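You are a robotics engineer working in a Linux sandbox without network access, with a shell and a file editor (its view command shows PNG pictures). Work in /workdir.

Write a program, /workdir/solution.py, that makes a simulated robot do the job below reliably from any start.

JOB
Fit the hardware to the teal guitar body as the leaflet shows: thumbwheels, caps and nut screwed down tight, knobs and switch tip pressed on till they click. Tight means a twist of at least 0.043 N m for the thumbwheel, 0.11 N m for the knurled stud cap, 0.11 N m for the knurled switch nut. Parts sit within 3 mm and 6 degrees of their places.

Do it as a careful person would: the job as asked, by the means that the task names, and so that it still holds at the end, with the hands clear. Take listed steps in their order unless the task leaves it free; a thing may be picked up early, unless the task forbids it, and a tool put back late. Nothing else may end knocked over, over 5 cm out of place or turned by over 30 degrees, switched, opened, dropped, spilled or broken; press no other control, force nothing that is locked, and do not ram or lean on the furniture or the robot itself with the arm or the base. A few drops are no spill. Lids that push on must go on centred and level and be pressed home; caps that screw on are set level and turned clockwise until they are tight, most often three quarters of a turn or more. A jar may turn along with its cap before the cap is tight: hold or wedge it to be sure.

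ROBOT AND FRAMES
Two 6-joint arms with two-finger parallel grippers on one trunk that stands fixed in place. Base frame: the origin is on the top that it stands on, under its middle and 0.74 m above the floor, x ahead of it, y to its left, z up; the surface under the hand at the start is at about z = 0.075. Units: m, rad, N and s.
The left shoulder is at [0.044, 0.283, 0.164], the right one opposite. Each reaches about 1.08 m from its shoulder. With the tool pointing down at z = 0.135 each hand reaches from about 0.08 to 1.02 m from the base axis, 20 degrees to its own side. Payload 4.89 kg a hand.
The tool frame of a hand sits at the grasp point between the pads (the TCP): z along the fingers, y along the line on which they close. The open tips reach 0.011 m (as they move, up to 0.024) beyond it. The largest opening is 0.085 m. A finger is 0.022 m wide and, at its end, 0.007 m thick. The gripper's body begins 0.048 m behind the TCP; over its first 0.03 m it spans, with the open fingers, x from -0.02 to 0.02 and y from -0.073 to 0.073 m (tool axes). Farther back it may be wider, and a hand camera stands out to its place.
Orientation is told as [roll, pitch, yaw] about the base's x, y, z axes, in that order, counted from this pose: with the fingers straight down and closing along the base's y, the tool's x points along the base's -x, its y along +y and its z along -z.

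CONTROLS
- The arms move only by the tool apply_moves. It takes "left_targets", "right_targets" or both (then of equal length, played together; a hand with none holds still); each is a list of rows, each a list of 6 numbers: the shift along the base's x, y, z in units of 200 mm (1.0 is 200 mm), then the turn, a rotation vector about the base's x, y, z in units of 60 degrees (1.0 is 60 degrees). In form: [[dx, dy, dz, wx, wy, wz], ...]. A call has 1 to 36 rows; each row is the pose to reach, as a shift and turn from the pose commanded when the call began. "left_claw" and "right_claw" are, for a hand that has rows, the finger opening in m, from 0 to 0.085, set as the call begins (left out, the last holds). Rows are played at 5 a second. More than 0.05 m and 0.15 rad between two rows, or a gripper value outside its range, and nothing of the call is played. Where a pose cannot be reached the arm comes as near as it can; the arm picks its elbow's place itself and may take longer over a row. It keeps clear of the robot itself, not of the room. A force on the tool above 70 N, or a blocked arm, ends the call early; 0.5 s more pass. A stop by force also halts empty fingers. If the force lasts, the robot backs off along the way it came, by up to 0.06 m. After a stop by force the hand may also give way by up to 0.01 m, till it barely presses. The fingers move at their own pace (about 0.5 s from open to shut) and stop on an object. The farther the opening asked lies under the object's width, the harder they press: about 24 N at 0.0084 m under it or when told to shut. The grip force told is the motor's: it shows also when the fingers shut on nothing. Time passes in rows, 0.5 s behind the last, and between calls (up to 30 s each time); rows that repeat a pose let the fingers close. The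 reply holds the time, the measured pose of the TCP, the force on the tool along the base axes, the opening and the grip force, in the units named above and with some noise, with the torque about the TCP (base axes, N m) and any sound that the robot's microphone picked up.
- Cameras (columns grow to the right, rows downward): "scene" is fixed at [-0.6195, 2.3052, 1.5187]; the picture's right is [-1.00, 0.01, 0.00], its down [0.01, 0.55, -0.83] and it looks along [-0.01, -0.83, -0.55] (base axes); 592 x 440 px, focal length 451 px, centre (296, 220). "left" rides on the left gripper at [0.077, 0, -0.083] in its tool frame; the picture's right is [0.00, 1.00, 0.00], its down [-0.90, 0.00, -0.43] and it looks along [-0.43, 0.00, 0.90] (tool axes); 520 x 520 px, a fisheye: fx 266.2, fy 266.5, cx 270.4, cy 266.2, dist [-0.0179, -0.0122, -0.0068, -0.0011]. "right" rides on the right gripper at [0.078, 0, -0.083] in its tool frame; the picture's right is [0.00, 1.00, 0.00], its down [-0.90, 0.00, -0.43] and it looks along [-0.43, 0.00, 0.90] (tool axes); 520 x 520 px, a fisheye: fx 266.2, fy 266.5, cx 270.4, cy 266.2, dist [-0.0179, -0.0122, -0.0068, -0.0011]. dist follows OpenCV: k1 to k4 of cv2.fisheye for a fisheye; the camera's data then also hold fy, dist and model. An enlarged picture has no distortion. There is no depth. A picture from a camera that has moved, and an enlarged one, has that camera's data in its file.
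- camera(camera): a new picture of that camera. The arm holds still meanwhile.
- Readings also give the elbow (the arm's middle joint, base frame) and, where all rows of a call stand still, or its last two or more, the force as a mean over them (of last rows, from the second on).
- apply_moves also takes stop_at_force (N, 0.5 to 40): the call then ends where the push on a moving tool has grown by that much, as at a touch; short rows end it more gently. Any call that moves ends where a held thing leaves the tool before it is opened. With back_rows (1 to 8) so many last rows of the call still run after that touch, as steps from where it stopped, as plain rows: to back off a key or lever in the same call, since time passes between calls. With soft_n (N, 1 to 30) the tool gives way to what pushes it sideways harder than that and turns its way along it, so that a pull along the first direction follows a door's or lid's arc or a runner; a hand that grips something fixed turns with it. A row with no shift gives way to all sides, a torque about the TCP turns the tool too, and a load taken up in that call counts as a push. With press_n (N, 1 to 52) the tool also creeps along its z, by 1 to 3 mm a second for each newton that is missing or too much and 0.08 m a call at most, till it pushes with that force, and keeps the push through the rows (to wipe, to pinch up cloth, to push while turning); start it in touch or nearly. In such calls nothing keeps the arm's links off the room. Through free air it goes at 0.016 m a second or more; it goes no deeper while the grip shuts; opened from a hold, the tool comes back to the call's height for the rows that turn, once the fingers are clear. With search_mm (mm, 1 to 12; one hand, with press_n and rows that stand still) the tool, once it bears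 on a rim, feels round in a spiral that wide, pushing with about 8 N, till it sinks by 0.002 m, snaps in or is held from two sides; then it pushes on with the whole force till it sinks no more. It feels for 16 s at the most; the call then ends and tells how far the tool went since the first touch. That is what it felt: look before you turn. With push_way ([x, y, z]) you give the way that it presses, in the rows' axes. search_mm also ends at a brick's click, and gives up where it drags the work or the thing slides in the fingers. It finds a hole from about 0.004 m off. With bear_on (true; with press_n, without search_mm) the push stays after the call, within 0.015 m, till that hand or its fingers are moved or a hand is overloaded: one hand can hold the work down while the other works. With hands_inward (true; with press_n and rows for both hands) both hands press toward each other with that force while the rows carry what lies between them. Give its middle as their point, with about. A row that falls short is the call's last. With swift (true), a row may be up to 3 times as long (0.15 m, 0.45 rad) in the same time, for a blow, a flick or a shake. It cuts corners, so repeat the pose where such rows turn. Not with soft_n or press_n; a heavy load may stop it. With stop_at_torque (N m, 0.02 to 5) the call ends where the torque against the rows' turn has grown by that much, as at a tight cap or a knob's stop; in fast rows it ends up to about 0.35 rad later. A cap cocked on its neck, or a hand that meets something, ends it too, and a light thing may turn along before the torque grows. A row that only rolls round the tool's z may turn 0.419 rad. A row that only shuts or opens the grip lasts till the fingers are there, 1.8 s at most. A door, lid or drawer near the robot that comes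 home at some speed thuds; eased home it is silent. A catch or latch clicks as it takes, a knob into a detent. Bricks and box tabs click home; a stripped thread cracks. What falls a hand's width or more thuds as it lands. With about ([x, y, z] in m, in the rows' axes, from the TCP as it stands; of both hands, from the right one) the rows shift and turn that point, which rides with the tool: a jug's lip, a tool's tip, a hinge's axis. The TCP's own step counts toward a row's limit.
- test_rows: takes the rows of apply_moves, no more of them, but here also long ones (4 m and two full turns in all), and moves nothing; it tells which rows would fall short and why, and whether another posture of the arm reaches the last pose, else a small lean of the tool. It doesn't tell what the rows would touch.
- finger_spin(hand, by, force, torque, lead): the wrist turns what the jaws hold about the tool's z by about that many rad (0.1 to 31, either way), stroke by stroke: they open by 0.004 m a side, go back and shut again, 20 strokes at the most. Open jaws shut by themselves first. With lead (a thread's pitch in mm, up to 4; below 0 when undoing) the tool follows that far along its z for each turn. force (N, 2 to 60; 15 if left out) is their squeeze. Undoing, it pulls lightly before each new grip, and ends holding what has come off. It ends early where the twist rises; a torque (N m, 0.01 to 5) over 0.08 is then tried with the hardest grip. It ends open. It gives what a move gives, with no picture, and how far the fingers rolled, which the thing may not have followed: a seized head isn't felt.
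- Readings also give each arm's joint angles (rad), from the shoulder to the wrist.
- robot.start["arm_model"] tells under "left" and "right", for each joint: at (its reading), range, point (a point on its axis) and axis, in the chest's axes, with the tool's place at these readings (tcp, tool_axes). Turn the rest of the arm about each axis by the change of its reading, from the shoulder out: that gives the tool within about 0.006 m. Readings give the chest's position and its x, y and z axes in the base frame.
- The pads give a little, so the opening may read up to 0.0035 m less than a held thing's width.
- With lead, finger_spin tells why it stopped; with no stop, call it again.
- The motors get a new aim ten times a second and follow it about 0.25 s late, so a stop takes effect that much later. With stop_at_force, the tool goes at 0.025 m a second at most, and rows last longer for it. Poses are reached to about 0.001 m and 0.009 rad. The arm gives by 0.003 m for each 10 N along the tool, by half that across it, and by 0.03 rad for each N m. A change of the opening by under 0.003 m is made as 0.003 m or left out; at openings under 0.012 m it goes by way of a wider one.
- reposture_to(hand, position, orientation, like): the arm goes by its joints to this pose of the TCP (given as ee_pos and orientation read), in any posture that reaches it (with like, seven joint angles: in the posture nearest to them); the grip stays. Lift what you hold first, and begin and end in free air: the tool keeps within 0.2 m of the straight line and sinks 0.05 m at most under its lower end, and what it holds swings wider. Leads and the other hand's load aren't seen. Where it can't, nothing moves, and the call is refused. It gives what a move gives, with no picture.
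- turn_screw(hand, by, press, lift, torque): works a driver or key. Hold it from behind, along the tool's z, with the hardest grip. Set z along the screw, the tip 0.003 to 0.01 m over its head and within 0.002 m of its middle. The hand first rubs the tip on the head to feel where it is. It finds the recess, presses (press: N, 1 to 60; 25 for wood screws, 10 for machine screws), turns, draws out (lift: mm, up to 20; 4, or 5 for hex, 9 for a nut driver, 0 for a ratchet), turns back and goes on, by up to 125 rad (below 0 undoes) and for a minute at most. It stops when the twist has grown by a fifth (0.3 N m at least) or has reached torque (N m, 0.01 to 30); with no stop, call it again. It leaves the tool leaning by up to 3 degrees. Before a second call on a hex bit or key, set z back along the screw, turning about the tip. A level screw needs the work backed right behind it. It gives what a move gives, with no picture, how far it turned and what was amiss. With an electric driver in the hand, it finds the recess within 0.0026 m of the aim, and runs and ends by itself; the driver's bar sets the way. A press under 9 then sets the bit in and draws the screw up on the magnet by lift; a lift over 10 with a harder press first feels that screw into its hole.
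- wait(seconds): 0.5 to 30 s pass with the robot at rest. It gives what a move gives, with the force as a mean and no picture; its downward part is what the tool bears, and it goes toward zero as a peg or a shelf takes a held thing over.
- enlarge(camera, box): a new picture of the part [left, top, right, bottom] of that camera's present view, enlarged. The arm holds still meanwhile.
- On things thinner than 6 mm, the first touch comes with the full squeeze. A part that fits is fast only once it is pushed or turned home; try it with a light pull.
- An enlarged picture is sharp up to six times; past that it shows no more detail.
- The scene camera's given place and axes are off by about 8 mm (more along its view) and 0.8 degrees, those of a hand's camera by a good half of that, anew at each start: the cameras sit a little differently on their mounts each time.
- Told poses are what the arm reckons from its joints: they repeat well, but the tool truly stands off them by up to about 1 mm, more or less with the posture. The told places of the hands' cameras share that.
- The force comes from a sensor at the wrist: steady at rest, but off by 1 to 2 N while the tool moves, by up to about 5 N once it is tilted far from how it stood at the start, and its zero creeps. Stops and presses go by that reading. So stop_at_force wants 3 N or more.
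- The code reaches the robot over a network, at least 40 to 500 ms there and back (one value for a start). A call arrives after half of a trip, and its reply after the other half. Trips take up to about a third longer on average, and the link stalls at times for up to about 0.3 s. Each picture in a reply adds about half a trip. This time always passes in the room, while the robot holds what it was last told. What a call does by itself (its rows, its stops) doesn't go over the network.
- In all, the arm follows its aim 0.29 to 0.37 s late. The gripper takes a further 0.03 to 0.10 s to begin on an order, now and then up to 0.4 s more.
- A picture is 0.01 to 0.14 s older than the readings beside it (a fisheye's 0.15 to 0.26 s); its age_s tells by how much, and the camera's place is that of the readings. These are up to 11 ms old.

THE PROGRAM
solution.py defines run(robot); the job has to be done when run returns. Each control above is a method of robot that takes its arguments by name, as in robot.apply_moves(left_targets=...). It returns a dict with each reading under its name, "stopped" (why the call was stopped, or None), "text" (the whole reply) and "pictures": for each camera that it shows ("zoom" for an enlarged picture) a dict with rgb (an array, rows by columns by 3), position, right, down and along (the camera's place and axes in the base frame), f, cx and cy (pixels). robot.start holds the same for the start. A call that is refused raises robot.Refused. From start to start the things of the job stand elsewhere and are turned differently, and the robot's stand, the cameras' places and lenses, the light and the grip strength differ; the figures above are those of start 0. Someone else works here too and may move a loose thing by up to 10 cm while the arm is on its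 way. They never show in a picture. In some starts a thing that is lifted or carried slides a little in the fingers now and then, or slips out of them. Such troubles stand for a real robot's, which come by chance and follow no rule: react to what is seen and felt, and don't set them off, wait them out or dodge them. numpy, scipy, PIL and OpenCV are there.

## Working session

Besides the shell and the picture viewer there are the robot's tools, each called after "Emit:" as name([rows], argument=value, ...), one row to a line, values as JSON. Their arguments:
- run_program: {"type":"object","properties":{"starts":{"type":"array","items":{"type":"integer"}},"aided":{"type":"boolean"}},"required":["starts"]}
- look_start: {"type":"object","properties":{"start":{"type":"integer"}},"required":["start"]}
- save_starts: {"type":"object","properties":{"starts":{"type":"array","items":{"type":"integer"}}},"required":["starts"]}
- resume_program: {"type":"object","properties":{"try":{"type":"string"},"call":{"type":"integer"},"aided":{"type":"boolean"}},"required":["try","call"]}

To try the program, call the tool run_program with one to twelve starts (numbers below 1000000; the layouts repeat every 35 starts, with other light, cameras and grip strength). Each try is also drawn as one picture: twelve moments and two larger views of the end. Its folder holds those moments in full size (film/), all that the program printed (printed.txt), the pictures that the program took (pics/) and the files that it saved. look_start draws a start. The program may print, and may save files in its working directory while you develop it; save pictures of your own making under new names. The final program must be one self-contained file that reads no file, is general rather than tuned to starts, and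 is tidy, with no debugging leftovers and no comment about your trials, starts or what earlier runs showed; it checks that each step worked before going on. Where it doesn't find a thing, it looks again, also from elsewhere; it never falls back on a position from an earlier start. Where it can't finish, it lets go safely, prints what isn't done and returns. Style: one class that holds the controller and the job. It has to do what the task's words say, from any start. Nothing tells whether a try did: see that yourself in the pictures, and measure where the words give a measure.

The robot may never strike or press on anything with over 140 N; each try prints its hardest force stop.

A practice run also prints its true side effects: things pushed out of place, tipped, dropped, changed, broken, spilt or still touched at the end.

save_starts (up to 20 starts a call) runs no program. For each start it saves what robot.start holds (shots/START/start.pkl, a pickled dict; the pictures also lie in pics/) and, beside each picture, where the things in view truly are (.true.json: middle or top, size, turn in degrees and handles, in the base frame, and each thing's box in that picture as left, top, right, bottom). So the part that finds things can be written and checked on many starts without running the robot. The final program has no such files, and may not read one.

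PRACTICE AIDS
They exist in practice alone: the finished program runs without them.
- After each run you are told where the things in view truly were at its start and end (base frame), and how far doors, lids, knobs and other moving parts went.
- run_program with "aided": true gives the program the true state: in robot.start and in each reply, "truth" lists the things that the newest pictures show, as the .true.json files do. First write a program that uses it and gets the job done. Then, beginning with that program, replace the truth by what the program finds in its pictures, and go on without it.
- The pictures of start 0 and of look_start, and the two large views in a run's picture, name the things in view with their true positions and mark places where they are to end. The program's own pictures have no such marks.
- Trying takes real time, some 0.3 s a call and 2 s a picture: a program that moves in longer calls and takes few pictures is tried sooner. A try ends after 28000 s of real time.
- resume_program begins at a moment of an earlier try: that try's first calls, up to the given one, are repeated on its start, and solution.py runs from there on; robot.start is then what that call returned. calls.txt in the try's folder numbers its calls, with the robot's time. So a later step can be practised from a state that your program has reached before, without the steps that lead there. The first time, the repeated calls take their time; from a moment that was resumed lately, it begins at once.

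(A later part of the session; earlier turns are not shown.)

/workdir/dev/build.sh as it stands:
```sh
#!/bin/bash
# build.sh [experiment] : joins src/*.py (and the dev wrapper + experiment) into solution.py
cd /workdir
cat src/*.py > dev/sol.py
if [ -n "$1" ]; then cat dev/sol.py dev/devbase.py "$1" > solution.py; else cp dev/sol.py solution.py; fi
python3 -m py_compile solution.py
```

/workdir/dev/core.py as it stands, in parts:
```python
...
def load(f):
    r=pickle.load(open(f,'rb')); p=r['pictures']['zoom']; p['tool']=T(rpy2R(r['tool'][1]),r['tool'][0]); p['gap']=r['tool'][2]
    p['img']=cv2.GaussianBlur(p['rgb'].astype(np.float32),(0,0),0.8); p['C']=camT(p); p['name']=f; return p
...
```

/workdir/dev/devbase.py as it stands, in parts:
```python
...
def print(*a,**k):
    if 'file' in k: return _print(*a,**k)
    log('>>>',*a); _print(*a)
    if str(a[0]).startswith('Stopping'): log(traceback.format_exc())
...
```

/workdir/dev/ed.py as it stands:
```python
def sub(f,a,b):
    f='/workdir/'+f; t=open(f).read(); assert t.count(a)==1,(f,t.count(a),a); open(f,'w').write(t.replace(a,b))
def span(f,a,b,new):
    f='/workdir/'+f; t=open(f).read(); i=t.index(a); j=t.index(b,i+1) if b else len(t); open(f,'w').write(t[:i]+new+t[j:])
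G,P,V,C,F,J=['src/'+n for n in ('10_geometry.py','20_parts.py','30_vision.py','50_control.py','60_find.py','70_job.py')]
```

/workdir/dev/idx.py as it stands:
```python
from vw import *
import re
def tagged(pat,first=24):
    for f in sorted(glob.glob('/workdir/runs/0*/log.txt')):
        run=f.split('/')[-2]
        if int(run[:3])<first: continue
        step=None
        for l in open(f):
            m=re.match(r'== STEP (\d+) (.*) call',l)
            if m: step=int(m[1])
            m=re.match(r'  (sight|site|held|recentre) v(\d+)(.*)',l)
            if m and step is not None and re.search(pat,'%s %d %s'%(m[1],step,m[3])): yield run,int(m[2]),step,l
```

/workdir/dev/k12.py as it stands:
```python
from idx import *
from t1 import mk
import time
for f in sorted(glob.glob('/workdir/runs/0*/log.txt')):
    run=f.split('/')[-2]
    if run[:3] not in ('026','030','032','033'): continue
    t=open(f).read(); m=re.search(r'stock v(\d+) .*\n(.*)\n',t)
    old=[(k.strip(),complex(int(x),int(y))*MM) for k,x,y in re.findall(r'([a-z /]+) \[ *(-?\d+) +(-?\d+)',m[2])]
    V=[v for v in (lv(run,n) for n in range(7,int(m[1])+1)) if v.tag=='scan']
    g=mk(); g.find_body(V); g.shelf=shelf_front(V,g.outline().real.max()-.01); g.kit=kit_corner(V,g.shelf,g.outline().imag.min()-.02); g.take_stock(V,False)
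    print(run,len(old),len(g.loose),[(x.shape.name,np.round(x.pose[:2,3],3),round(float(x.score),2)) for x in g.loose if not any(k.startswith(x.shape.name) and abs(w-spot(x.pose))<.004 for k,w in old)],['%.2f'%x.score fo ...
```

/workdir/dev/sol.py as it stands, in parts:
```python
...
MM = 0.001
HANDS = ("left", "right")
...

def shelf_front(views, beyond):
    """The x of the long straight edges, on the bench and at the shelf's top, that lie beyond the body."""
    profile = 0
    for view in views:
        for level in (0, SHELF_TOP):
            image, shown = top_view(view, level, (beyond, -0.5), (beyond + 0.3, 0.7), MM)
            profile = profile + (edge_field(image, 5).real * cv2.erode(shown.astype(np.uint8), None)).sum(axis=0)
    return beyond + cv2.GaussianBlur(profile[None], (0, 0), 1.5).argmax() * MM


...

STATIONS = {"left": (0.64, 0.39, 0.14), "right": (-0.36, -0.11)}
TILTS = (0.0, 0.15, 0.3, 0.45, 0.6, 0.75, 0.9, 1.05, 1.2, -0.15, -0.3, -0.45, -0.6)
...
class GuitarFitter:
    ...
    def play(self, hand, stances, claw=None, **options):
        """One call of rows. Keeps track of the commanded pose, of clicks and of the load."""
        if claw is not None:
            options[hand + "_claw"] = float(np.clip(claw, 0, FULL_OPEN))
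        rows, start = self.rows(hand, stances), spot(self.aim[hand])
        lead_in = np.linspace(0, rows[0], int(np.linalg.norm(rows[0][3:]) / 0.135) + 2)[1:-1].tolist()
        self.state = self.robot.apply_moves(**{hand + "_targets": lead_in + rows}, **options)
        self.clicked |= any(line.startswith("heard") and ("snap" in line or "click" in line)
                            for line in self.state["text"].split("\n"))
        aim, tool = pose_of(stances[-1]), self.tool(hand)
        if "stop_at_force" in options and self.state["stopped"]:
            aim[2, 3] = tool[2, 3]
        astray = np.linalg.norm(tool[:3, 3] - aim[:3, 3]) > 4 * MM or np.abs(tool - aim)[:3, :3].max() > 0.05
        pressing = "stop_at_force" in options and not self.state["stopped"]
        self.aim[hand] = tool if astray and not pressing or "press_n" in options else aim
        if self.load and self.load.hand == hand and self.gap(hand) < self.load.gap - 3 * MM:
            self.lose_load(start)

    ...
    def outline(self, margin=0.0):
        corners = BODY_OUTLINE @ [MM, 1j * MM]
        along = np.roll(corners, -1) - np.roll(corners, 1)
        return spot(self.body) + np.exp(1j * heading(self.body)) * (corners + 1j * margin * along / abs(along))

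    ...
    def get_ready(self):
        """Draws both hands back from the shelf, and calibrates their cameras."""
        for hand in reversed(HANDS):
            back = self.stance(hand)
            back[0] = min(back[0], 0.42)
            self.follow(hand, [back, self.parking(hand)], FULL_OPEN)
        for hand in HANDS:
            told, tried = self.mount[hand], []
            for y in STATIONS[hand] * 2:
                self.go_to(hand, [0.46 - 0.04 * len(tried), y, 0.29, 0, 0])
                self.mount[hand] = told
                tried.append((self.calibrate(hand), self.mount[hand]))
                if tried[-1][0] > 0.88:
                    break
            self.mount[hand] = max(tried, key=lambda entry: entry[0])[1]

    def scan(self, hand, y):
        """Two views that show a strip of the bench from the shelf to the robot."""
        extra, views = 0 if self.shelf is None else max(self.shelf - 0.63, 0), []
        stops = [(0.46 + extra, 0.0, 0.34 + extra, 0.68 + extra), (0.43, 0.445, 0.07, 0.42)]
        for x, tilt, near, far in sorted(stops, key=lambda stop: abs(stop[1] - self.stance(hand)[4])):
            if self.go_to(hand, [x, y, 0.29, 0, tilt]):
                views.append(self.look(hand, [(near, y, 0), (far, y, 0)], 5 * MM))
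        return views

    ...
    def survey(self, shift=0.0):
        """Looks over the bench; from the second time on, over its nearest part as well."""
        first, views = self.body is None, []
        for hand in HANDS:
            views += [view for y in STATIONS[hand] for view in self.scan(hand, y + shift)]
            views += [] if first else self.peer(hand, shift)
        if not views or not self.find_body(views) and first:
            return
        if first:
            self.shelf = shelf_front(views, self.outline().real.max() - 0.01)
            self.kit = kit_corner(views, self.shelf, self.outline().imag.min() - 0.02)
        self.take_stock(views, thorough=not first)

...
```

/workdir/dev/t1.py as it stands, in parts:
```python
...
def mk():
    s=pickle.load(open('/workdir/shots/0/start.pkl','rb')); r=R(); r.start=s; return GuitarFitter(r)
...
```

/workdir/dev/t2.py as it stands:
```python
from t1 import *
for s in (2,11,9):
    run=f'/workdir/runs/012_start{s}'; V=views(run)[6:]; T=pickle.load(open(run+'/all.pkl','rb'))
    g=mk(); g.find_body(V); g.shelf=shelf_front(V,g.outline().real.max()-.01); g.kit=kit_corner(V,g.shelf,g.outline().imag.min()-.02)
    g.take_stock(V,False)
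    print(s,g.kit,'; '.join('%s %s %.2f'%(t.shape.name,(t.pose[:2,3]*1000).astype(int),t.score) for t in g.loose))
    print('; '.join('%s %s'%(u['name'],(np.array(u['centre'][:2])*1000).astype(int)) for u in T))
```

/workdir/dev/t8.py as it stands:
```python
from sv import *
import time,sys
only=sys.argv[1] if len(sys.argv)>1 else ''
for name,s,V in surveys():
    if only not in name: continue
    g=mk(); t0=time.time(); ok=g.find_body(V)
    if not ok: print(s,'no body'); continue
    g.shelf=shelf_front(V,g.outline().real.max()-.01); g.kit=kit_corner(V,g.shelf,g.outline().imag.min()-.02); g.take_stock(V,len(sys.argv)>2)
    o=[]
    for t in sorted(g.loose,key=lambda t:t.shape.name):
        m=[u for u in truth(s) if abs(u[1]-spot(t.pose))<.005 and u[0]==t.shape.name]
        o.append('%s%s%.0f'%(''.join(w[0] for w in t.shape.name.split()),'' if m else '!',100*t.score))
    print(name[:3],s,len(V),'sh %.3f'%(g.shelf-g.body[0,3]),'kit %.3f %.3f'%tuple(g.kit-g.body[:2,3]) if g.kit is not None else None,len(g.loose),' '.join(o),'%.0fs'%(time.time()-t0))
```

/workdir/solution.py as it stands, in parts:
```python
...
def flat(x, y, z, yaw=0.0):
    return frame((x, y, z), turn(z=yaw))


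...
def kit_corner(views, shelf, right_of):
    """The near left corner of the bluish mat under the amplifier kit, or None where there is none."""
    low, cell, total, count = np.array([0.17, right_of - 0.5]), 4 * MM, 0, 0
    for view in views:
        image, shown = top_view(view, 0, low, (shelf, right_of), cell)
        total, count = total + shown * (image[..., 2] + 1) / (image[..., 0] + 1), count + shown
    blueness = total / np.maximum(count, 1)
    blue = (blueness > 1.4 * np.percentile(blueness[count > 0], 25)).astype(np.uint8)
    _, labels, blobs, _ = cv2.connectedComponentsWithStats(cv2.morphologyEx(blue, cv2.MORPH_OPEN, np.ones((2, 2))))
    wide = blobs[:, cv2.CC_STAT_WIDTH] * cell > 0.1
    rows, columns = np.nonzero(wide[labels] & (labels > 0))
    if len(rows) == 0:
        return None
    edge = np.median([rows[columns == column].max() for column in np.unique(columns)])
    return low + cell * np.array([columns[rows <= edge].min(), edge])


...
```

```bash
cd /workdir && ls shots/3 shots/3/pics; python3 - <<'E'
import json,glob
f=glob.glob('shots/3/pics/*scene*.true.json')+glob.glob('shots/3/*scene*.true.json')
print(open(f[0]).read()[:500])
E
```

```text
shots/3:
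pics
start.pkl

shots/3/pics:
000_left.json
000_left.png
000_left.true.json
000_right.json
000_right.png
000_right.true.json
000_scene.json
000_scene.png
000_scene.true.json
{"time_s": 0.0, "things": [{"name": "black pickup", "centre": [0.448, 0.465, 0.013], "size": [0.036, 0.068, 0.025], "yaw": 72.0, "tilt": 0, "foot_top_z": [0.0, 0.025], "box": [415, 157, 427, 164]}, {"name": "pickup ring", "centre": [0.211, 0.307, 0.004], "size": [0.046, 0.09, 0.008], "yaw": -157.0, "tilt": 0, "foot_top_z": [0.0, 0.008], "box": [388, 178, 403, 191]}, {"name": "silver pickup", "centre": [0.591, 0.331, 0.013], "size": [0.036, 0.068, 0.025], "yaw": 172.0, "tilt": 0, "foot_top_z": [0
09:00 clean build A (md5 b48b16d8) -> final tests from 20
```

```bash
cd /workdir/dev && python3 - <<'E'
from ed import *
sub(C,'STATIONS = {"left": (0.64, 0.39, 0.14), "right": (-0.36, -0.11)}',
 'STRIPS = {"left": (1.14, 0.89, 0.64, 0.39, 0.14), "right": (-1.11, -0.86, -0.61, -0.36, -0.11)}')
sub(F,'for y in STATIONS[hand] * 2:','for y in self.strips(hand) * 2:')
sub(F,'''    def scan(self, hand, y):''','''    def strips(self, hand, shift=0.0):
        """The y of the strips that a hand looks over: those round the body, or until that is found, round the robot."""
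        middle, reach = (0.14, 0.6 + 2 * abs(shift)) if self.body is None else (self.body[1, 3], 0.6)
        return [y + shift for y in STRIPS[hand] if abs(y + shift - middle) < reach]

    def scan(self, hand, y):''')
sub(F,'''        first, views = self.body is None, []
        for hand in HANDS:
            views += [view for y in STATIONS[hand] for view in self.scan(hand, y + shift)]
''','''        first, strips, views = self.body is None, {hand: self.strips(hand, shift) for hand in HANDS}, []
        for hand in HANDS:
            views += [view for y in strips[hand] for view in self.scan(hand, y)]
''')
sub(F,'''            self.shelf = shelf_front(views, self.outline().real.max() - 0.01)
''','''            self.shelf = shelf_front(views, self.outline().real.max() - 0.01, self.body[1, 3])
            views += [view for hand in HANDS for y in self.strips(hand, shift) if y not in strips[hand]
                      for view in self.scan(hand, y)]
''')
sub(V,'def shelf_front(views, beyond):','def shelf_front(views, beyond, middle):')
sub(V,'(beyond, -0.5), (beyond + 0.3, 0.7), MM)','(beyond, middle - 0.65), (beyond + 0.3, middle + 0.55), MM)')
E
cd .. && awk '$2>640 && $2<1150 {print $1,$2,$4}' runs/035_start22/calls.txt | awk '{if($3!=p){if(p!="")printf "%s#%d@%d x%d; ",p,c,t,n; p=$3;t=$2;c=$1;n=0} n++} END{print ""}' | sed 's/apply_moves/mv/g; s/test_rows/tr/g; s/enlarge/EN/g' | fold -w 200; grep -n "shelf_front" dev/*.py | grep -v "sol.py\|final"
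```

```text
mv#188@640 x3; tr#191@648 x1; mv#192@653 x3; tr#195@657 x1; mv#196@660 x2; EN#198@662 x1; tr#199@662 x1; mv#200@664 x3; EN#203@669 x1; mv#204@671 x2; tr#206@673 x1; mv#207@676 x2; EN#209@678 x2; mv#21
1@680 x4; tr#215@693 x1; mv#216@695 x2; EN#218@696 x1; tr#219@697 x1; mv#220@700 x6; tr#226@712 x1; mv#227@714 x2; EN#229@715 x1; tr#230@716 x1; mv#231@717 x3; EN#234@722 x1; mv#235@724 x4; tr#239@729
 x1; mv#240@732 x2; EN#242@734 x1; tr#243@734 x1; mv#244@736 x2; EN#246@738 x1; mv#247@747 x1; tr#248@748 x1; mv#249@751 x2; EN#251@752 x1; tr#252@756 x1; mv#253@758 x2; EN#255@760 x1; tr#256@761 x1; 
mv#257@763 x3; EN#260@767 x1; mv#261@769 x2; tr#263@774 x1; mv#264@777 x6; tr#270@789 x1; mv#271@795 x3; EN#274@799 x1; tr#275@800 x1; mv#276@805 x2; EN#278@807 x1; tr#279@808 x1; mv#280@810 x2; EN#28
2@811 x1; mv#283@820 x1; tr#284@821 x1; mv#285@825 x2; EN#287@827 x1; tr#288@831 x1; mv#289@835 x2; EN#291@837 x1; tr#292@838 x1; mv#293@839 x3; EN#296@844 x1; mv#297@846 x2; tr#299@850 x1; mv#300@855
 x4; tr#304@863 x1; mv#305@866 x1; tr#306@869 x1; mv#307@870 x3; tr#310@876 x1; mv#311@879 x1; tr#312@881 x1; mv#313@884 x6; tr#319@896 x1; mv#320@901 x2; EN#322@903 x1; tr#323@904 x1; mv#324@906 x2; 
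EN#326@907 x1; tr#327@909 x1; mv#328@910 x3; EN#331@915 x1; mv#332@917 x2; tr#334@920 x1; mv#335@925 x6; tr#341@938 x1; mv#342@940 x2; EN#344@942 x1; tr#345@943 x1; mv#346@945 x3; EN#349@950 x1; mv#35
0@952 x4; tr#354@957 x1; mv#355@959 x2; EN#357@961 x1; tr#358@961 x1; mv#359@963 x2; EN#361@965 x1; mv#362@975 x1; tr#363@975 x1; mv#364@978 x2; EN#366@980 x1; tr#367@984 x1; mv#368@986 x2; EN#370@987
 x1; tr#371@989 x1; mv#372@990 x3; EN#375@995 x1; mv#376@997 x2; tr#378@999 x1; mv#379@1003 x2; EN#381@1004 x2; mv#383@1006 x2; EN#385@1013 x1; mv#386@1015 x2; tr#388@1017 x1; mv#389@1019 x5; tr#394@1
031 x1; mv#395@1035 x2; EN#397@1037 x1; tr#398@1037 x1; mv#399@1039 x3; EN#402@1044 x1; mv#403@1046 x2; tr#405@1048 x1; mv#406@1052 x2; EN#408@1053 x2; mv#410@1056 x2; EN#412@1060 x1; mv#413@1062 x2; 
tr#415@1064 x1; mv#416@1066 x5; tr#421@1077 x1; mv#422@1080 x3; tr#425@1085 x1; mv#426@1088 x2; EN#428@1089 x1; tr#429@1090 x1; mv#430@1092 x3; EN#433@1096 x1; mv#434@1098 x2; tr#436@1100 x1; mv#437@1
104 x2; EN#439@1105 x2; mv#441@1108 x2; EN#443@1110 x1; mv#444@1112 x2; tr#446@1115 x1; 
dev/k12.py:10:    g=mk(); g.find_body(V); g.shelf=shelf_front(V,g.outline().real.max()-.01); g.kit=kit_corner(V,g.shelf,g.outline().imag.min()-.02); g.take_stock(V,False)
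dev/t1.py:11:    g.shelf=shelf_front(V,g.outline().real.max()-.01); g.kit=kit_corner(V,g.shelf,g.outline().imag.min()-.02); g.take_stock(V,False)
dev/t2.py:4:    g=mk(); g.find_body(V); g.shelf=shelf_front(V,g.outline().real.max()-.01); g.kit=kit_corner(V,g.shelf,g.outline().imag.min()-.02)
dev/t8.py:8:    g.shelf=shelf_front(V,g.outline().real.max()-.01); g.kit=kit_corner(V,g.shelf,g.outline().imag.min()-.02); g.take_stock(V,len(sys.argv)>2)
```

```bash
cd /workdir && sed -i 's/shelf_front(V,g.outline().real.max()-.01)/shelf_front(V,g.outline().real.max()-.01,g.body[1,3])/' dev/k12.py dev/t1.py dev/t2.py dev/t8.py && python3 - <<'E'
import cv2,glob,json,numpy as np,re
fs=[f for f in sorted(glob.glob('runs/035_start22/pics/*_zoom.png'),key=lambda f:int(re.findall(r'(\d+)_zoom',f)[0])) if 195<int(re.findall(r'(\d+)_zoom',f)[0])<390]
ims=[]
for f in fs:
    im=cv2.resize(cv2.imread(f),(210,210)); j=json.load(open(f[:-4]+'.json'))
    cv2.putText(im,re.findall(r'(\d+)_zoom',f)[0]+' %.2f %.2f %.2f'%tuple(j['position']),(2,14),0,.45,(0,255,255),1); ims.append(im)
while len(ims)%7: ims.append(np.zeros_like(ims[0]))
cv2.imwrite('dev/pics/m.png',np.vstack([np.hstack(ims[i:i+7]) for i in range(0,len(ims),7)]))
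E
ls runs/035_start22/film
```

```text
00_0s.png
01_36s.png
02_85s.png
03_135s.png
04_338s.png
05_604s.png
06_832s.png
07_1192s.png
08_1576s.png
09_1981s.png
10_2319s.png
11_2623s.png
```

View /workdir/dev/pics/m.png

```text
The path /workdir/dev/pics/m.png does not exist. Please provide a valid path.
```

```bash
cd /workdir && cat > dev/mz.py <<'E'
import cv2,glob,json,numpy as np,re,sys
run,a,b=sys.argv[1],int(sys.argv[2]),int(sys.argv[3]); S=int(sys.argv[4]) if len(sys.argv)>4 else 210
n=lambda f:int(re.findall(r'(\d+)_zoom',f)[0])
fs=[f for f in sorted(glob.glob(f'/workdir/runs/{run}/pics/*_zoom.png'),key=n) if a<=n(f)<=b]
ims=[]; W=1470//S
for f in fs:
    im=cv2.resize(cv2.imread(f),(S,S)); j=json.load(open(f[:-4]+'.json'))
    cv2.putText(im,str(n(f))+' %.2f %.2f %.2f'%tuple(j['position']),(2,14),0,.45,(0,255,255),1); ims.append(im)
while len(ims)%W: ims.append(np.zeros_like(ims[0]))
cv2.imwrite('/workdir/pics/m.png',np.vstack([np.hstack(ims[i:i+W]) for i in range(0,len(ims),W)]))
E
mkdir -p pics; python3 dev/mz.py 035_start22 195 390
```

```text
(no output)
```

View /workdir/pics/m.png

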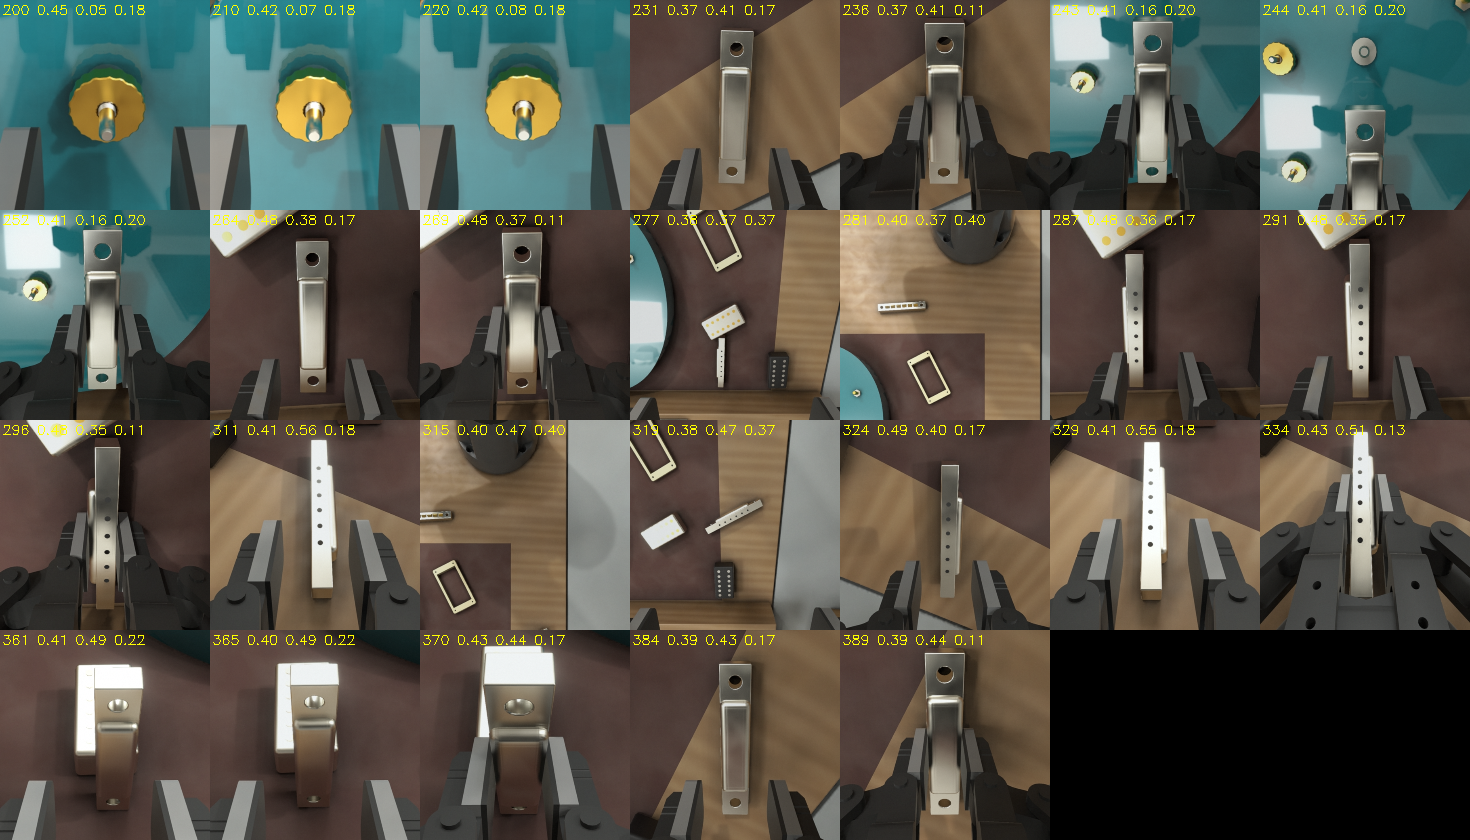

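```bash
cd /workdir && dev/build.sh && awk 'length>120{print FILENAME": "FNR}' solution.py; cd dev && cat t1.py | head -20; python3 - <<'E'
from t1 import *
g=mk()
print([g.strips(h) for h in HANDS],[g.strips(h,0.12) for h in HANDS])
for y in (-.3,.016,.14,.266,.516):
    g.body=flat(.45,y,.042,-np.pi/2); print(y,[g.strips(h) for h in HANDS],[np.round(g.strips(h,-.1),2).tolist() for h in HANDS])
E
timeout 300 python3 t8.py 3 2>&1 | tail -5
```

```text
from vw import *
import time
class R: pass
def mk():
    s=pickle.load(open('/workdir/shots/0/start.pkl','rb')); r=R(); r.start=s; return GuitarFitter(r)
if __name__=='__main__':
  for s in (1,2,3,4,5,6,7,8,9,11,14,16):
    run=f'/workdir/runs/012_start{s}'; V=views(run)[6:]; T=pickle.load(open(run+'/all.pkl','rb'))
    g=mk(); t0=time.time(); ok=g.find_body(V)
    if not ok: print(s,'no body'); continue
    g.shelf=shelf_front(V,g.outline().real.max()-.01,g.body[1,3]); g.kit=kit_corner(V,g.shelf,g.outline().imag.min()-.02); g.take_stock(V,False)
    o=[]
    for t in g.loose:
        m=[u for u in T if abs(complex(*u['centre'][:2])-spot(t.pose))<.005 and all(w in u['name'] for w in t.shape.name.split())]
        o.append('%s%s%.2f'%(''.join(w[0] for w in t.shape.name.split()),'' if m else '!',t.score))
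    print(s,(g.body[:2,3]*1000).round(),'shelf %.3f'%(g.shelf-g.body[0,3]),'kit',(g.kit-g.body[:2,3]).round(3) if g.kit is not None else None,len(g.loose),' '.join(o),'%.0fs'%(time.time()-t0))
def snap(run,k):
    d=pickle.load(open(glob.glob('/workdir/runs/'+run)[0]+'/snap_%02d.pkl'%k,'rb')); g=mk()
    for a in ('mount','aim','body','shelf','kit','board','working'): setattr(g,a,d[a])
    g.loose=[Record(shape=[x for x in SHAPES[a[0]] if x.rest==a[1]][0],pose=p,score=s,leaning=False) for a,p,s in d['loose']]
[[0.64, 0.39, 0.14], [-0.36, -0.11]] [[0.76, 0.51, 0.26], [-0.49, -0.24, 0.009999999999999995]]
-0.3 [[0.14], [-0.86, -0.61, -0.36, -0.11]] [[0.29, 0.04], [-0.71, -0.46, -0.21]]
0.016 [[0.39, 0.14], [-0.36, -0.11]] [[0.54, 0.29, 0.04], [-0.46, -0.21]]
0.14 [[0.64, 0.39, 0.14], [-0.36, -0.11]] [[0.54, 0.29, 0.04], [-0.21]]
0.266 [[0.64, 0.39, 0.14], [-0.11]] [[0.79, 0.54, 0.29, 0.04], [-0.21]]
0.516 [[0.89, 0.64, 0.39, 0.14], []] [[1.04, 0.79, 0.54, 0.29, 0.04], []]
                       weights=wgt)
    slices_having_nans = np.isnan(arr[-1, ...])
                                  ~~~^^^^^^^^^
IndexError: index -1 is out of bounds for axis 0 with size 0
```

```bash
cd /workdir/dev && cat t8.py | head -12; timeout 500 python3 t1.py 2>&1 | tail -14 | cut -c1-220
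```

```text
from sv import *
import time,sys
only=sys.argv[1] if len(sys.argv)>1 else ''
for name,s,V in surveys():
    if only not in name: continue
    g=mk(); t0=time.time(); ok=g.find_body(V)
    if not ok: print(s,'no body'); continue
    g.shelf=shelf_front(V,g.outline().real.max()-.01,g.body[1,3]); g.kit=kit_corner(V,g.shelf,g.outline().imag.min()-.02); g.take_stock(V,len(sys.argv)>2)
    o=[]
    for t in sorted(g.loose,key=lambda t:t.shape.name):
        m=[u for u in truth(s) if abs(u[1]-spot(t.pose))<.005 and u[0]==t.shape.name]
        o.append('%s%s%.0f'%(''.join(w[0] for w in t.shape.name.split()),'' if m else '!',100*t.score))
1 [450.  66.] shelf 0.176 kit [-0.16 -0.45] 17 t0.83 pr0.90 bp0.78 pr0.88 sp0.77 sb0.79 gk0.94 sp0.96 gk0.92 bk0.87 bk!0.76 sc0.97 sc0.97 st0.82 sn0.96 t0.94 t0.93 10s
2 [450.  66.] shelf 0.176 kit [-0.16 -0.45] 16 t0.89 sb0.88 pr0.86 bp0.76 sp0.74 pr0.83 gk0.94 gk0.93 sp0.94 bk!0.83 sc0.96 sc0.96 sn0.94 t0.93 t0.93 st0.72 10s
3 [450.  66.] shelf 0.177 kit [-0.16 -0.45] 17 t0.90 pr0.90 pr0.88 bp0.77 sb0.81 sp0.66 gk0.97 gk0.96 sp0.95 bk!0.86 bk0.81 sc0.97 sc0.96 sn0.96 st0.80 t0.95 t0.94 10s
4 [449.  66.] shelf 0.177 kit [-0.16 -0.45] 17 sb0.85 pr0.89 bp0.79 pr0.88 sp0.73 t0.55 gk0.94 sp0.95 gk0.90 bk!0.88 bk0.76 sc0.96 sc0.94 st0.79 sn0.94 t0.93 t0.93 10s
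5 [400.  16.] shelf 0.176 kit [-0.17 -0.45] 17 sb0.90 t0.80 pr0.89 pr0.85 bp0.71 sp0.71 gk0.96 gk0.96 sp0.96 bk!0.85 bk0.80 sc0.97 sc0.96 st0.90 sn0.95 t0.94 t0.91 10s
6 [400.  16.] shelf 0.177 kit [-0.17 -0.45] 17 t0.85 sb0.89 pr0.91 pr0.89 bp0.77 sp0.75 gk0.96 sp0.96 gk0.93 bk0.83 bk!0.82 sc0.97 sc0.97 st0.87 sn0.95 t0.94 t0.92 10s
7 [450.  66.] shelf 0.176 kit [-0.16 -0.45] 17 sp0.77 pr0.87 bp0.76 pr0.82 sb0.75 t0.56 gk0.95 gk0.94 sp0.94 bk!0.89 bk0.86 sc0.97 sc0.95 st0.89 sn0.94 t0.93 t0.92 12s
8 [400.  16.] shelf 0.177 kit [-0.16 -0.45] 17 sb0.92 pr0.88 pr0.88 t0.77 bp0.76 sp0.69 sp0.95 gk0.92 gk0.88 bk0.83 bk0.78 sc0.96 sc0.95 st0.88 sn0.95 t0.93 t0.92 12s
9 [450.  66.] shelf 0.176 kit [-0.16 -0.45] 17 t0.93 sb0.84 pr0.88 pr0.87 sp0.77 bp0.75 gk0.93 gk0.92 sp0.94 bk0.87 bk0.85 sc0.96 sc0.89 st0.85 sn0.94 t0.91 t0.88 11s
11 [399. 115.] shelf 0.177 kit [-0.16 -0.45] 17 t0.92 bp0.80 pr0.88 pr0.82 sp0.69 sb0.69 gk0.96 gk0.95 sp0.95 bk0.85 bk!0.77 sc0.91 st0.87 sn0.95 t0.94 sc0.77 t0.92 10s
14 [450.  66.] shelf 0.176 kit [-0.16 -0.45] 17 t0.88 pr0.86 sp0.74 pr0.83 sb0.77 bp0.71 gk0.96 gk0.94 sp0.95 bk!0.84 bk0.80 sc0.93 sc0.93 st0.90 sn0.94 t0.93 t0.92 10s
16 [450. 266.] shelf 0.176 kit [-0.16 -0.45] 17 t0.92 bp0.77 pr0.82 pr0.82 sp0.71 sb0.65 gk0.96 gk0.95 sp0.95 bk!0.87 bk0.77 sc0.98 sc0.94 st0.87 sn0.95 t0.92 t0.91 10s
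```

```bash
cd /workdir/dev && python3 - <<'E'
from ed import *
sub(V,'''    blueness = total / np.maximum(count, 1)
''','''    if not np.any(count):
        return None
    blueness = total / np.maximum(count, 1)
''')
E
timeout 200 python3 t8.py 034 2>&1 | tail -5 | cut -c1-200; cd .. && dev/build.sh && awk 'length>120{print FILENAME": "FNR}' solution.py; cp solution.py dev/final_B.py; md5sum solution.py; sed -n '/def survey/,/take_stock(views/p' solution.py
```

```text
034 15 10 sh 0.177 kit -0.179 -0.445 17 bk87 bk!82 bp75 gk96 gk95 pr89 pr88 sb88 sp74 sc96 sc!90 sn95 sp96 st83 t70 t94 t92 12s
034 16 10 sh 0.177 kit -0.163 -0.445 17 bk!88 bk77 bp77 gk96 gk94 pr82 pr82 sb63 sp71 sc97 sc94 sn95 sp94 st86 t93 t93 t92 12s
034 2 10 sh 0.176 kit -0.164 -0.445 17 bk85 bk!80 bp75 gk93 gk91 pr87 pr81 sb89 sp73 sc97 sc96 sn95 sp93 st74 t87 t94 t92 12s
034 14 10 sh 0.176 kit -0.164 -0.445 17 bk!83 bk77 bp75 gk96 gk93 pr85 pr84 sb71 sp75 sc95 sc94 sn96 sp94 st91 t92 t93 t92 12s
8329169c714d95598ebee1fae651345a  solution.py
    def survey(self, shift=0.0):
        """Looks over the bench; from the second time on, over its nearest part as well."""
        first, strips, views = self.body is None, {hand: self.strips(hand, shift) for hand in HANDS}, []
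        for hand in HANDS:
            views += [view for y in strips[hand] for view in self.scan(hand, y)]
            views += [] if first else self.peer(hand, shift)
        if not views or not self.find_body(views) and first:
            return
        if first:
            self.shelf = shelf_front(views, self.outline().real.max() - 0.01, self.body[1, 3])
            views += [view for hand in HANDS for y in self.strips(hand, shift) if y not in strips[hand]
                      for view in self.scan(hand, y)]
            self.kit = kit_corner(views, self.shelf, self.outline().imag.min() - 0.02)
        self.take_stock(views, thorough=not first)
```

Emit:
run_program(starts=[55,24,25,26])

```text
start 55: the program ran to its end; ended at 2262 s after 901 calls; force stops 0; side effects: none; picture: runs/036_start55/film.png
truly, at the start (base frame, m): black pickup middle [0.187, 0.935, 0.013], turned 99.0 degrees; pickup ring middle [0.545, 0.976, 0.004], turned 121.0 degrees; silver pickup middle [0.581, 0.828, 0.013], turned -119.0 degrees; pickup ring middle [0.323, 0.948, 0.004], turned 141.0 degrees; saddle bridge middle [0.394, 0.841, 0.007], turned -110.0 degrees; tailpiece middle [0.251, 0.803, 0.008], turned 5.0 degrees; round switch plate middle [0.507, 0.246, 0.018], turned -90.0 degrees; thumbwheel middle [0.567, 0.246, 0.02], turned -90.0 degrees; knurled stud cap middle [0.254, 0.508, 0.006], turned 157.0 degrees; thumbwheel middle [0.567, 0.186, 0.02], turned -90.0 degrees; knurled stud cap middle [0.208, 0.384, 0.006], turned -38.0 degrees; knurled switch nut middle [0.507, 0.186, 0.02], turned -90.0 degrees; switch tip middle [0.466, 0.302, 0.005], turned -167.0 degrees; gold control knob middle [0.397, 0.265, 0.008], turned 89.0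 degrees; gold control knob middle [0.291, 0.244, 0.008], turned -130.0 degrees; black control knob middle [0.365, 0.185, 0.008], turned 145.0 degrees
truly, at the end (base frame, m): black pickup middle [0.448, 0.47, 0.043], turned 91.0 degrees; pickup ring middle [0.448, 0.47, 0.046], turned 91.0 degrees; silver pickup middle [0.446, 0.563, 0.043], turned -90.0 degrees; pickup ring middle [0.447, 0.564, 0.046], turned 91.0 degrees; saddle bridge middle [0.445, 0.614, 0.058], turned -89.0 degrees; tailpiece middle [0.445, 0.664, 0.052], turned -89.0 degrees; round switch plate middle [0.529, 0.409, 0.043], turned 51.0 degrees; thumbwheel middle [0.409, 0.613, 0.049], turned -35.0 degrees; knurled stud cap middle [0.404, 0.663, 0.061], turned 159.0 degrees; thumbwheel middle [0.483, 0.614, 0.049], turned -30.0 degrees; knurled stud cap middle [0.486, 0.664, 0.061], turned 14.0 degrees; knurled switch nut middle [0.529, 0.408, 0.047], turned -65.0 degrees; switch tip middle [0.529, 0.408, 0.063], turned 30.0 degrees; gold control knob middle [0.356, 0.577, 0.053], turned 140.0 degrees; gold control knob middle [0.328, 0.625, 0.053], turned -47.0 degrees; black control knob middle [0.377, 0.719, 0.053], turned -136.0 degrees
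Trying again: the switch tip slipped out of the fingers.
All parts are fitted.

start 24: the program ran to its end; ended at 2531 s after 964 calls; force stops 0; side effects: none; picture: runs/036_start24/film.png
truly, at the start (base frame, m): black pickup middle [0.425, 0.468, 0.013], turned -82.0 degrees; pickup ring middle [0.312, 0.322, 0.004], turned 76.0 degrees; silver pickup middle [0.255, 0.431, 0.013], turned -72.0 degrees; pickup ring middle [0.447, 0.348, 0.004], turned 95.0 degrees; round switch plate middle [0.421, -0.266, 0.018], turned -83.0 degrees; thumbwheel middle [0.481, -0.259, 0.02], turned -83.0 degrees; thumbwheel middle [0.488, -0.318, 0.02], turned -83.0 degrees; knurled switch nut middle [0.429, -0.326, 0.02], turned -83.0 degrees; gold control knob middle [0.311, -0.249, 0.008], turned 141.0 degrees; gold control knob middle [0.247, -0.351, 0.008], turned 119.0 degrees; guitar body leaflet middle [0.633, 0.036, 0.208], turned -91.0 degrees; guard rail middle [0.489, -0.46, 0.074], turned 0.0 degrees; guard rail middle [0.441, -0.46, 0.074], turned 0.0 degrees; peg board middle [0.455, -0.292, 0.011], turned -83.0 degrees; rail block middle [0.465, -0.46, 0.012], turned -90.0 degrees; rectifier valve middle [0.355, -0.439, 0.051], turned -65.0 degrees
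truly, at the end (base frame, m): black pickup middle [0.347, -0.027, 0.043], turned -89.0 degrees; pickup ring middle [0.346, 0.066, 0.046], turned 91.0 degrees; silver pickup middle [0.346, 0.066, 0.043], turned -90.0 degrees; pickup ring middle [0.347, -0.027, 0.046], turned 91.0 degrees; saddle bridge middle [0.346, 0.115, 0.058], turned 90.0 degrees; tailpiece middle [0.346, 0.166, 0.052], turned 90.0 degrees; round switch plate middle [0.43, -0.089, 0.043], turned -163.0 degrees; thumbwheel middle [0.31, 0.116, 0.049], turned -31.0 degrees; thumbwheel middle [0.384, 0.116, 0.049], turned -37.0 degrees; knurled stud cap middle [0.387, 0.166, 0.061], turned 139.0 degrees; knurled switch nut middle [0.43, -0.089, 0.047], turned -12.0 degrees; switch tip middle [0.43, -0.089, 0.063], turned -143.0 degrees; gold control knob middle [0.257, 0.08, 0.053], turned -170.0 degrees; guard rail middle [0.441, -0.46, 0.074], turned 0.0 degrees; guard rail middle [0.489, -0.46, 0.074], turned 0.0 degrees; rectifier valve middle [0.355, -0.439, 0.051], turned -65.0 degrees
Trying again: the tailpiece slipped out of the fingers.
All parts are fitted.

start 25: the program ran to its end; ended at 2824 s after 1285 calls; force stops 0; side effects: none; picture: runs/036_start25/film.png
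truly, at the start (base frame, m): black pickup middle [0.518, 0.437, 0.013], turned -112.0 degrees; pickup ring middle [0.228, 0.335, 0.004], turned 156.0 degrees; silver pickup middle [0.388, 0.295, 0.013], turned -41.0 degrees; pickup ring middle [0.36, 0.395, 0.004], turned 110.0 degrees; saddle bridge middle [0.184, 0.109, 0.007], turned 175.0 degrees; tailpiece middle [0.108, 0.225, 0.008], turned 130.0 degrees; round switch plate middle [0.358, -0.3, 0.018], turned -74.0 degrees; thumbwheel middle [0.416, -0.283, 0.02], turned -74.0 degrees; knurled stud cap middle [0.224, -0.312, 0.006], turned 111.0 degrees; thumbwheel middle [0.432, -0.341, 0.02], turned -74.0 degrees; knurled stud cap middle [0.215, -0.064, 0.006], turned 32.0 degrees; knurled switch nut middle [0.375, -0.357, 0.02], turned -74.0 degrees; gold control knob middle [0.516, -0.381, 0.008], turned 26.0 degrees; gold control knob middle [0.285, -0.332, 0.008], turned -164.0 degrees; black control knob middle [0.28, -0.261, 0.008], turned 18.0 degrees; guard rail middle [0.539, -0.51, 0.074], turned 0.0 degrees
truly, at the end (base frame, m): black pickup middle [0.397, -0.08, 0.043], turned -89.0 degrees; pickup ring middle [0.397, 0.014, 0.046], turned -89.0 degrees; silver pickup middle [0.396, 0.015, 0.043], turned -89.0 degrees; pickup ring middle [0.398, -0.079, 0.046], turned 92.0 degrees; saddle bridge middle [0.396, 0.065, 0.058], turned -89.0 degrees; tailpiece middle [0.395, 0.114, 0.052], turned -89.0 degrees; round switch plate middle [0.48, -0.141, 0.043], turned -156.0 degrees; thumbwheel middle [0.359, 0.064, 0.049], turned -27.0 degrees; knurled stud cap middle [0.354, 0.114, 0.061], turned 143.0 degrees; thumbwheel middle [0.433, 0.065, 0.049], turned -33.0 degrees; knurled stud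 cap middle [0.436, 0.115, 0.061], turned 7.0 degrees; knurled switch nut middle [0.48, -0.141, 0.047], turned -42.0 degrees; switch tip middle [0.48, -0.141, 0.063], turned 97.0 degrees; gold control knob middle [0.278, 0.075, 0.053], turned 114.0 degrees; gold control knob middle [0.306, 0.027, 0.053], turned -100.0 degrees; black control knob middle [0.299, 0.123, 0.053], turned 70.0 degrees
Trying again: the switch plate has to be taken anew.
Trying again: the fingers did not get round the switch plate.
Trying again: the fingers did not get round the switch plate.
Trying again: the fingers did not get round the switch plate.
Trying again: the fingers did not get round the switch plate.
Trying again: the fingers did not get round the switch plate.
Trying again: the fingers did not get round the switch plate.
Trying again: the fingers did not get round the switch plate.
All parts are fitted.

start 26: the program ran to its end; ended at 2420 s after 954 calls; force stops 0; side effects: none; picture: runs/036_start26/film.png
truly, at the start (base frame, m): black pickup middle [0.509, 0.263, 0.013], turned -102.0 degrees; pickup ring middle [0.399, 0.296, 0.004], turned -73.0 degrees; silver pickup middle [0.538, 0.377, 0.013], turned 165.0 degrees; pickup ring middle [0.313, 0.412, 0.004], turned 51.0 degrees; saddle bridge middle [0.201, 0.333, 0.007], turned -118.0 degrees; tailpiece middle [0.148, 0.252, 0.008], turned 80.0 degrees; round switch plate middle [0.459, -0.288, 0.018], turned -80.0 degrees; thumbwheel middle [0.519, -0.277, 0.02], turned -80.0 degrees; knurled stud cap middle [0.178, -0.236, 0.006], turned 103.0 degrees; thumbwheel middle [0.529, -0.336, 0.02], turned -80.0 degrees; knurled stud cap middle [0.232, -0.26, 0.006], turned 123.0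 degrees; knurled switch nut middle [0.47, -0.347, 0.02], turned -80.0 degrees; switch tip middle [0.457, -0.405, 0.005], turned -163.0 degrees; gold control knob middle [0.153, -0.352, 0.008], turned 16.0 degrees; gold control knob middle [0.136, -0.245, 0.008], turned 82.0 degrees; black control knob middle [0.367, -0.313, 0.008], turned -43.0 degrees
truly, at the end (base frame, m): black pickup middle [0.399, -0.079, 0.043], turned -89.0 degrees; pickup ring middle [0.399, -0.08, 0.046], turned -89.0 degrees; silver pickup middle [0.398, 0.015, 0.043], turned 91.0 degrees; pickup ring middle [0.397, 0.015, 0.046], turned 91.0 degrees; saddle bridge middle [0.398, 0.065, 0.058], turned -89.0 degrees; tailpiece middle [0.397, 0.114, 0.052], turned 91.0 degrees; round switch plate middle [0.482, -0.14, 0.043], turned -112.0 degrees; thumbwheel middle [0.361, 0.064, 0.049], turned -30.0 degrees; knurled stud cap middle [0.356, 0.114, 0.061], turned 101.0 degrees; thumbwheel middle [0.435, 0.064, 0.049], turned -35.0 degrees; knurled stud cap middle [0.438, 0.115, 0.061], turned 109.0 degrees; knurled switch nut middle [0.482, -0.141, 0.047], turned -65.0 degrees; switch tip middle [0.482, -0.141, 0.063], turned 159.0 degrees; gold control knob middle [0.308, 0.027, 0.053], turned 29.0 degrees; gold control knob middle [0.28, 0.075, 0.053], turned 98.0 degrees; black control knob middle [0.329, 0.169, 0.053], turned 27.0 degrees
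Trying again: the tailpiece slipped out of the fingers.
Trying again: the fingers did not get round the stud cap.
Trying again: the black knob slipped out of the fingers.
Trying again: the black knob has to be taken anew.
All parts are fitted.
```

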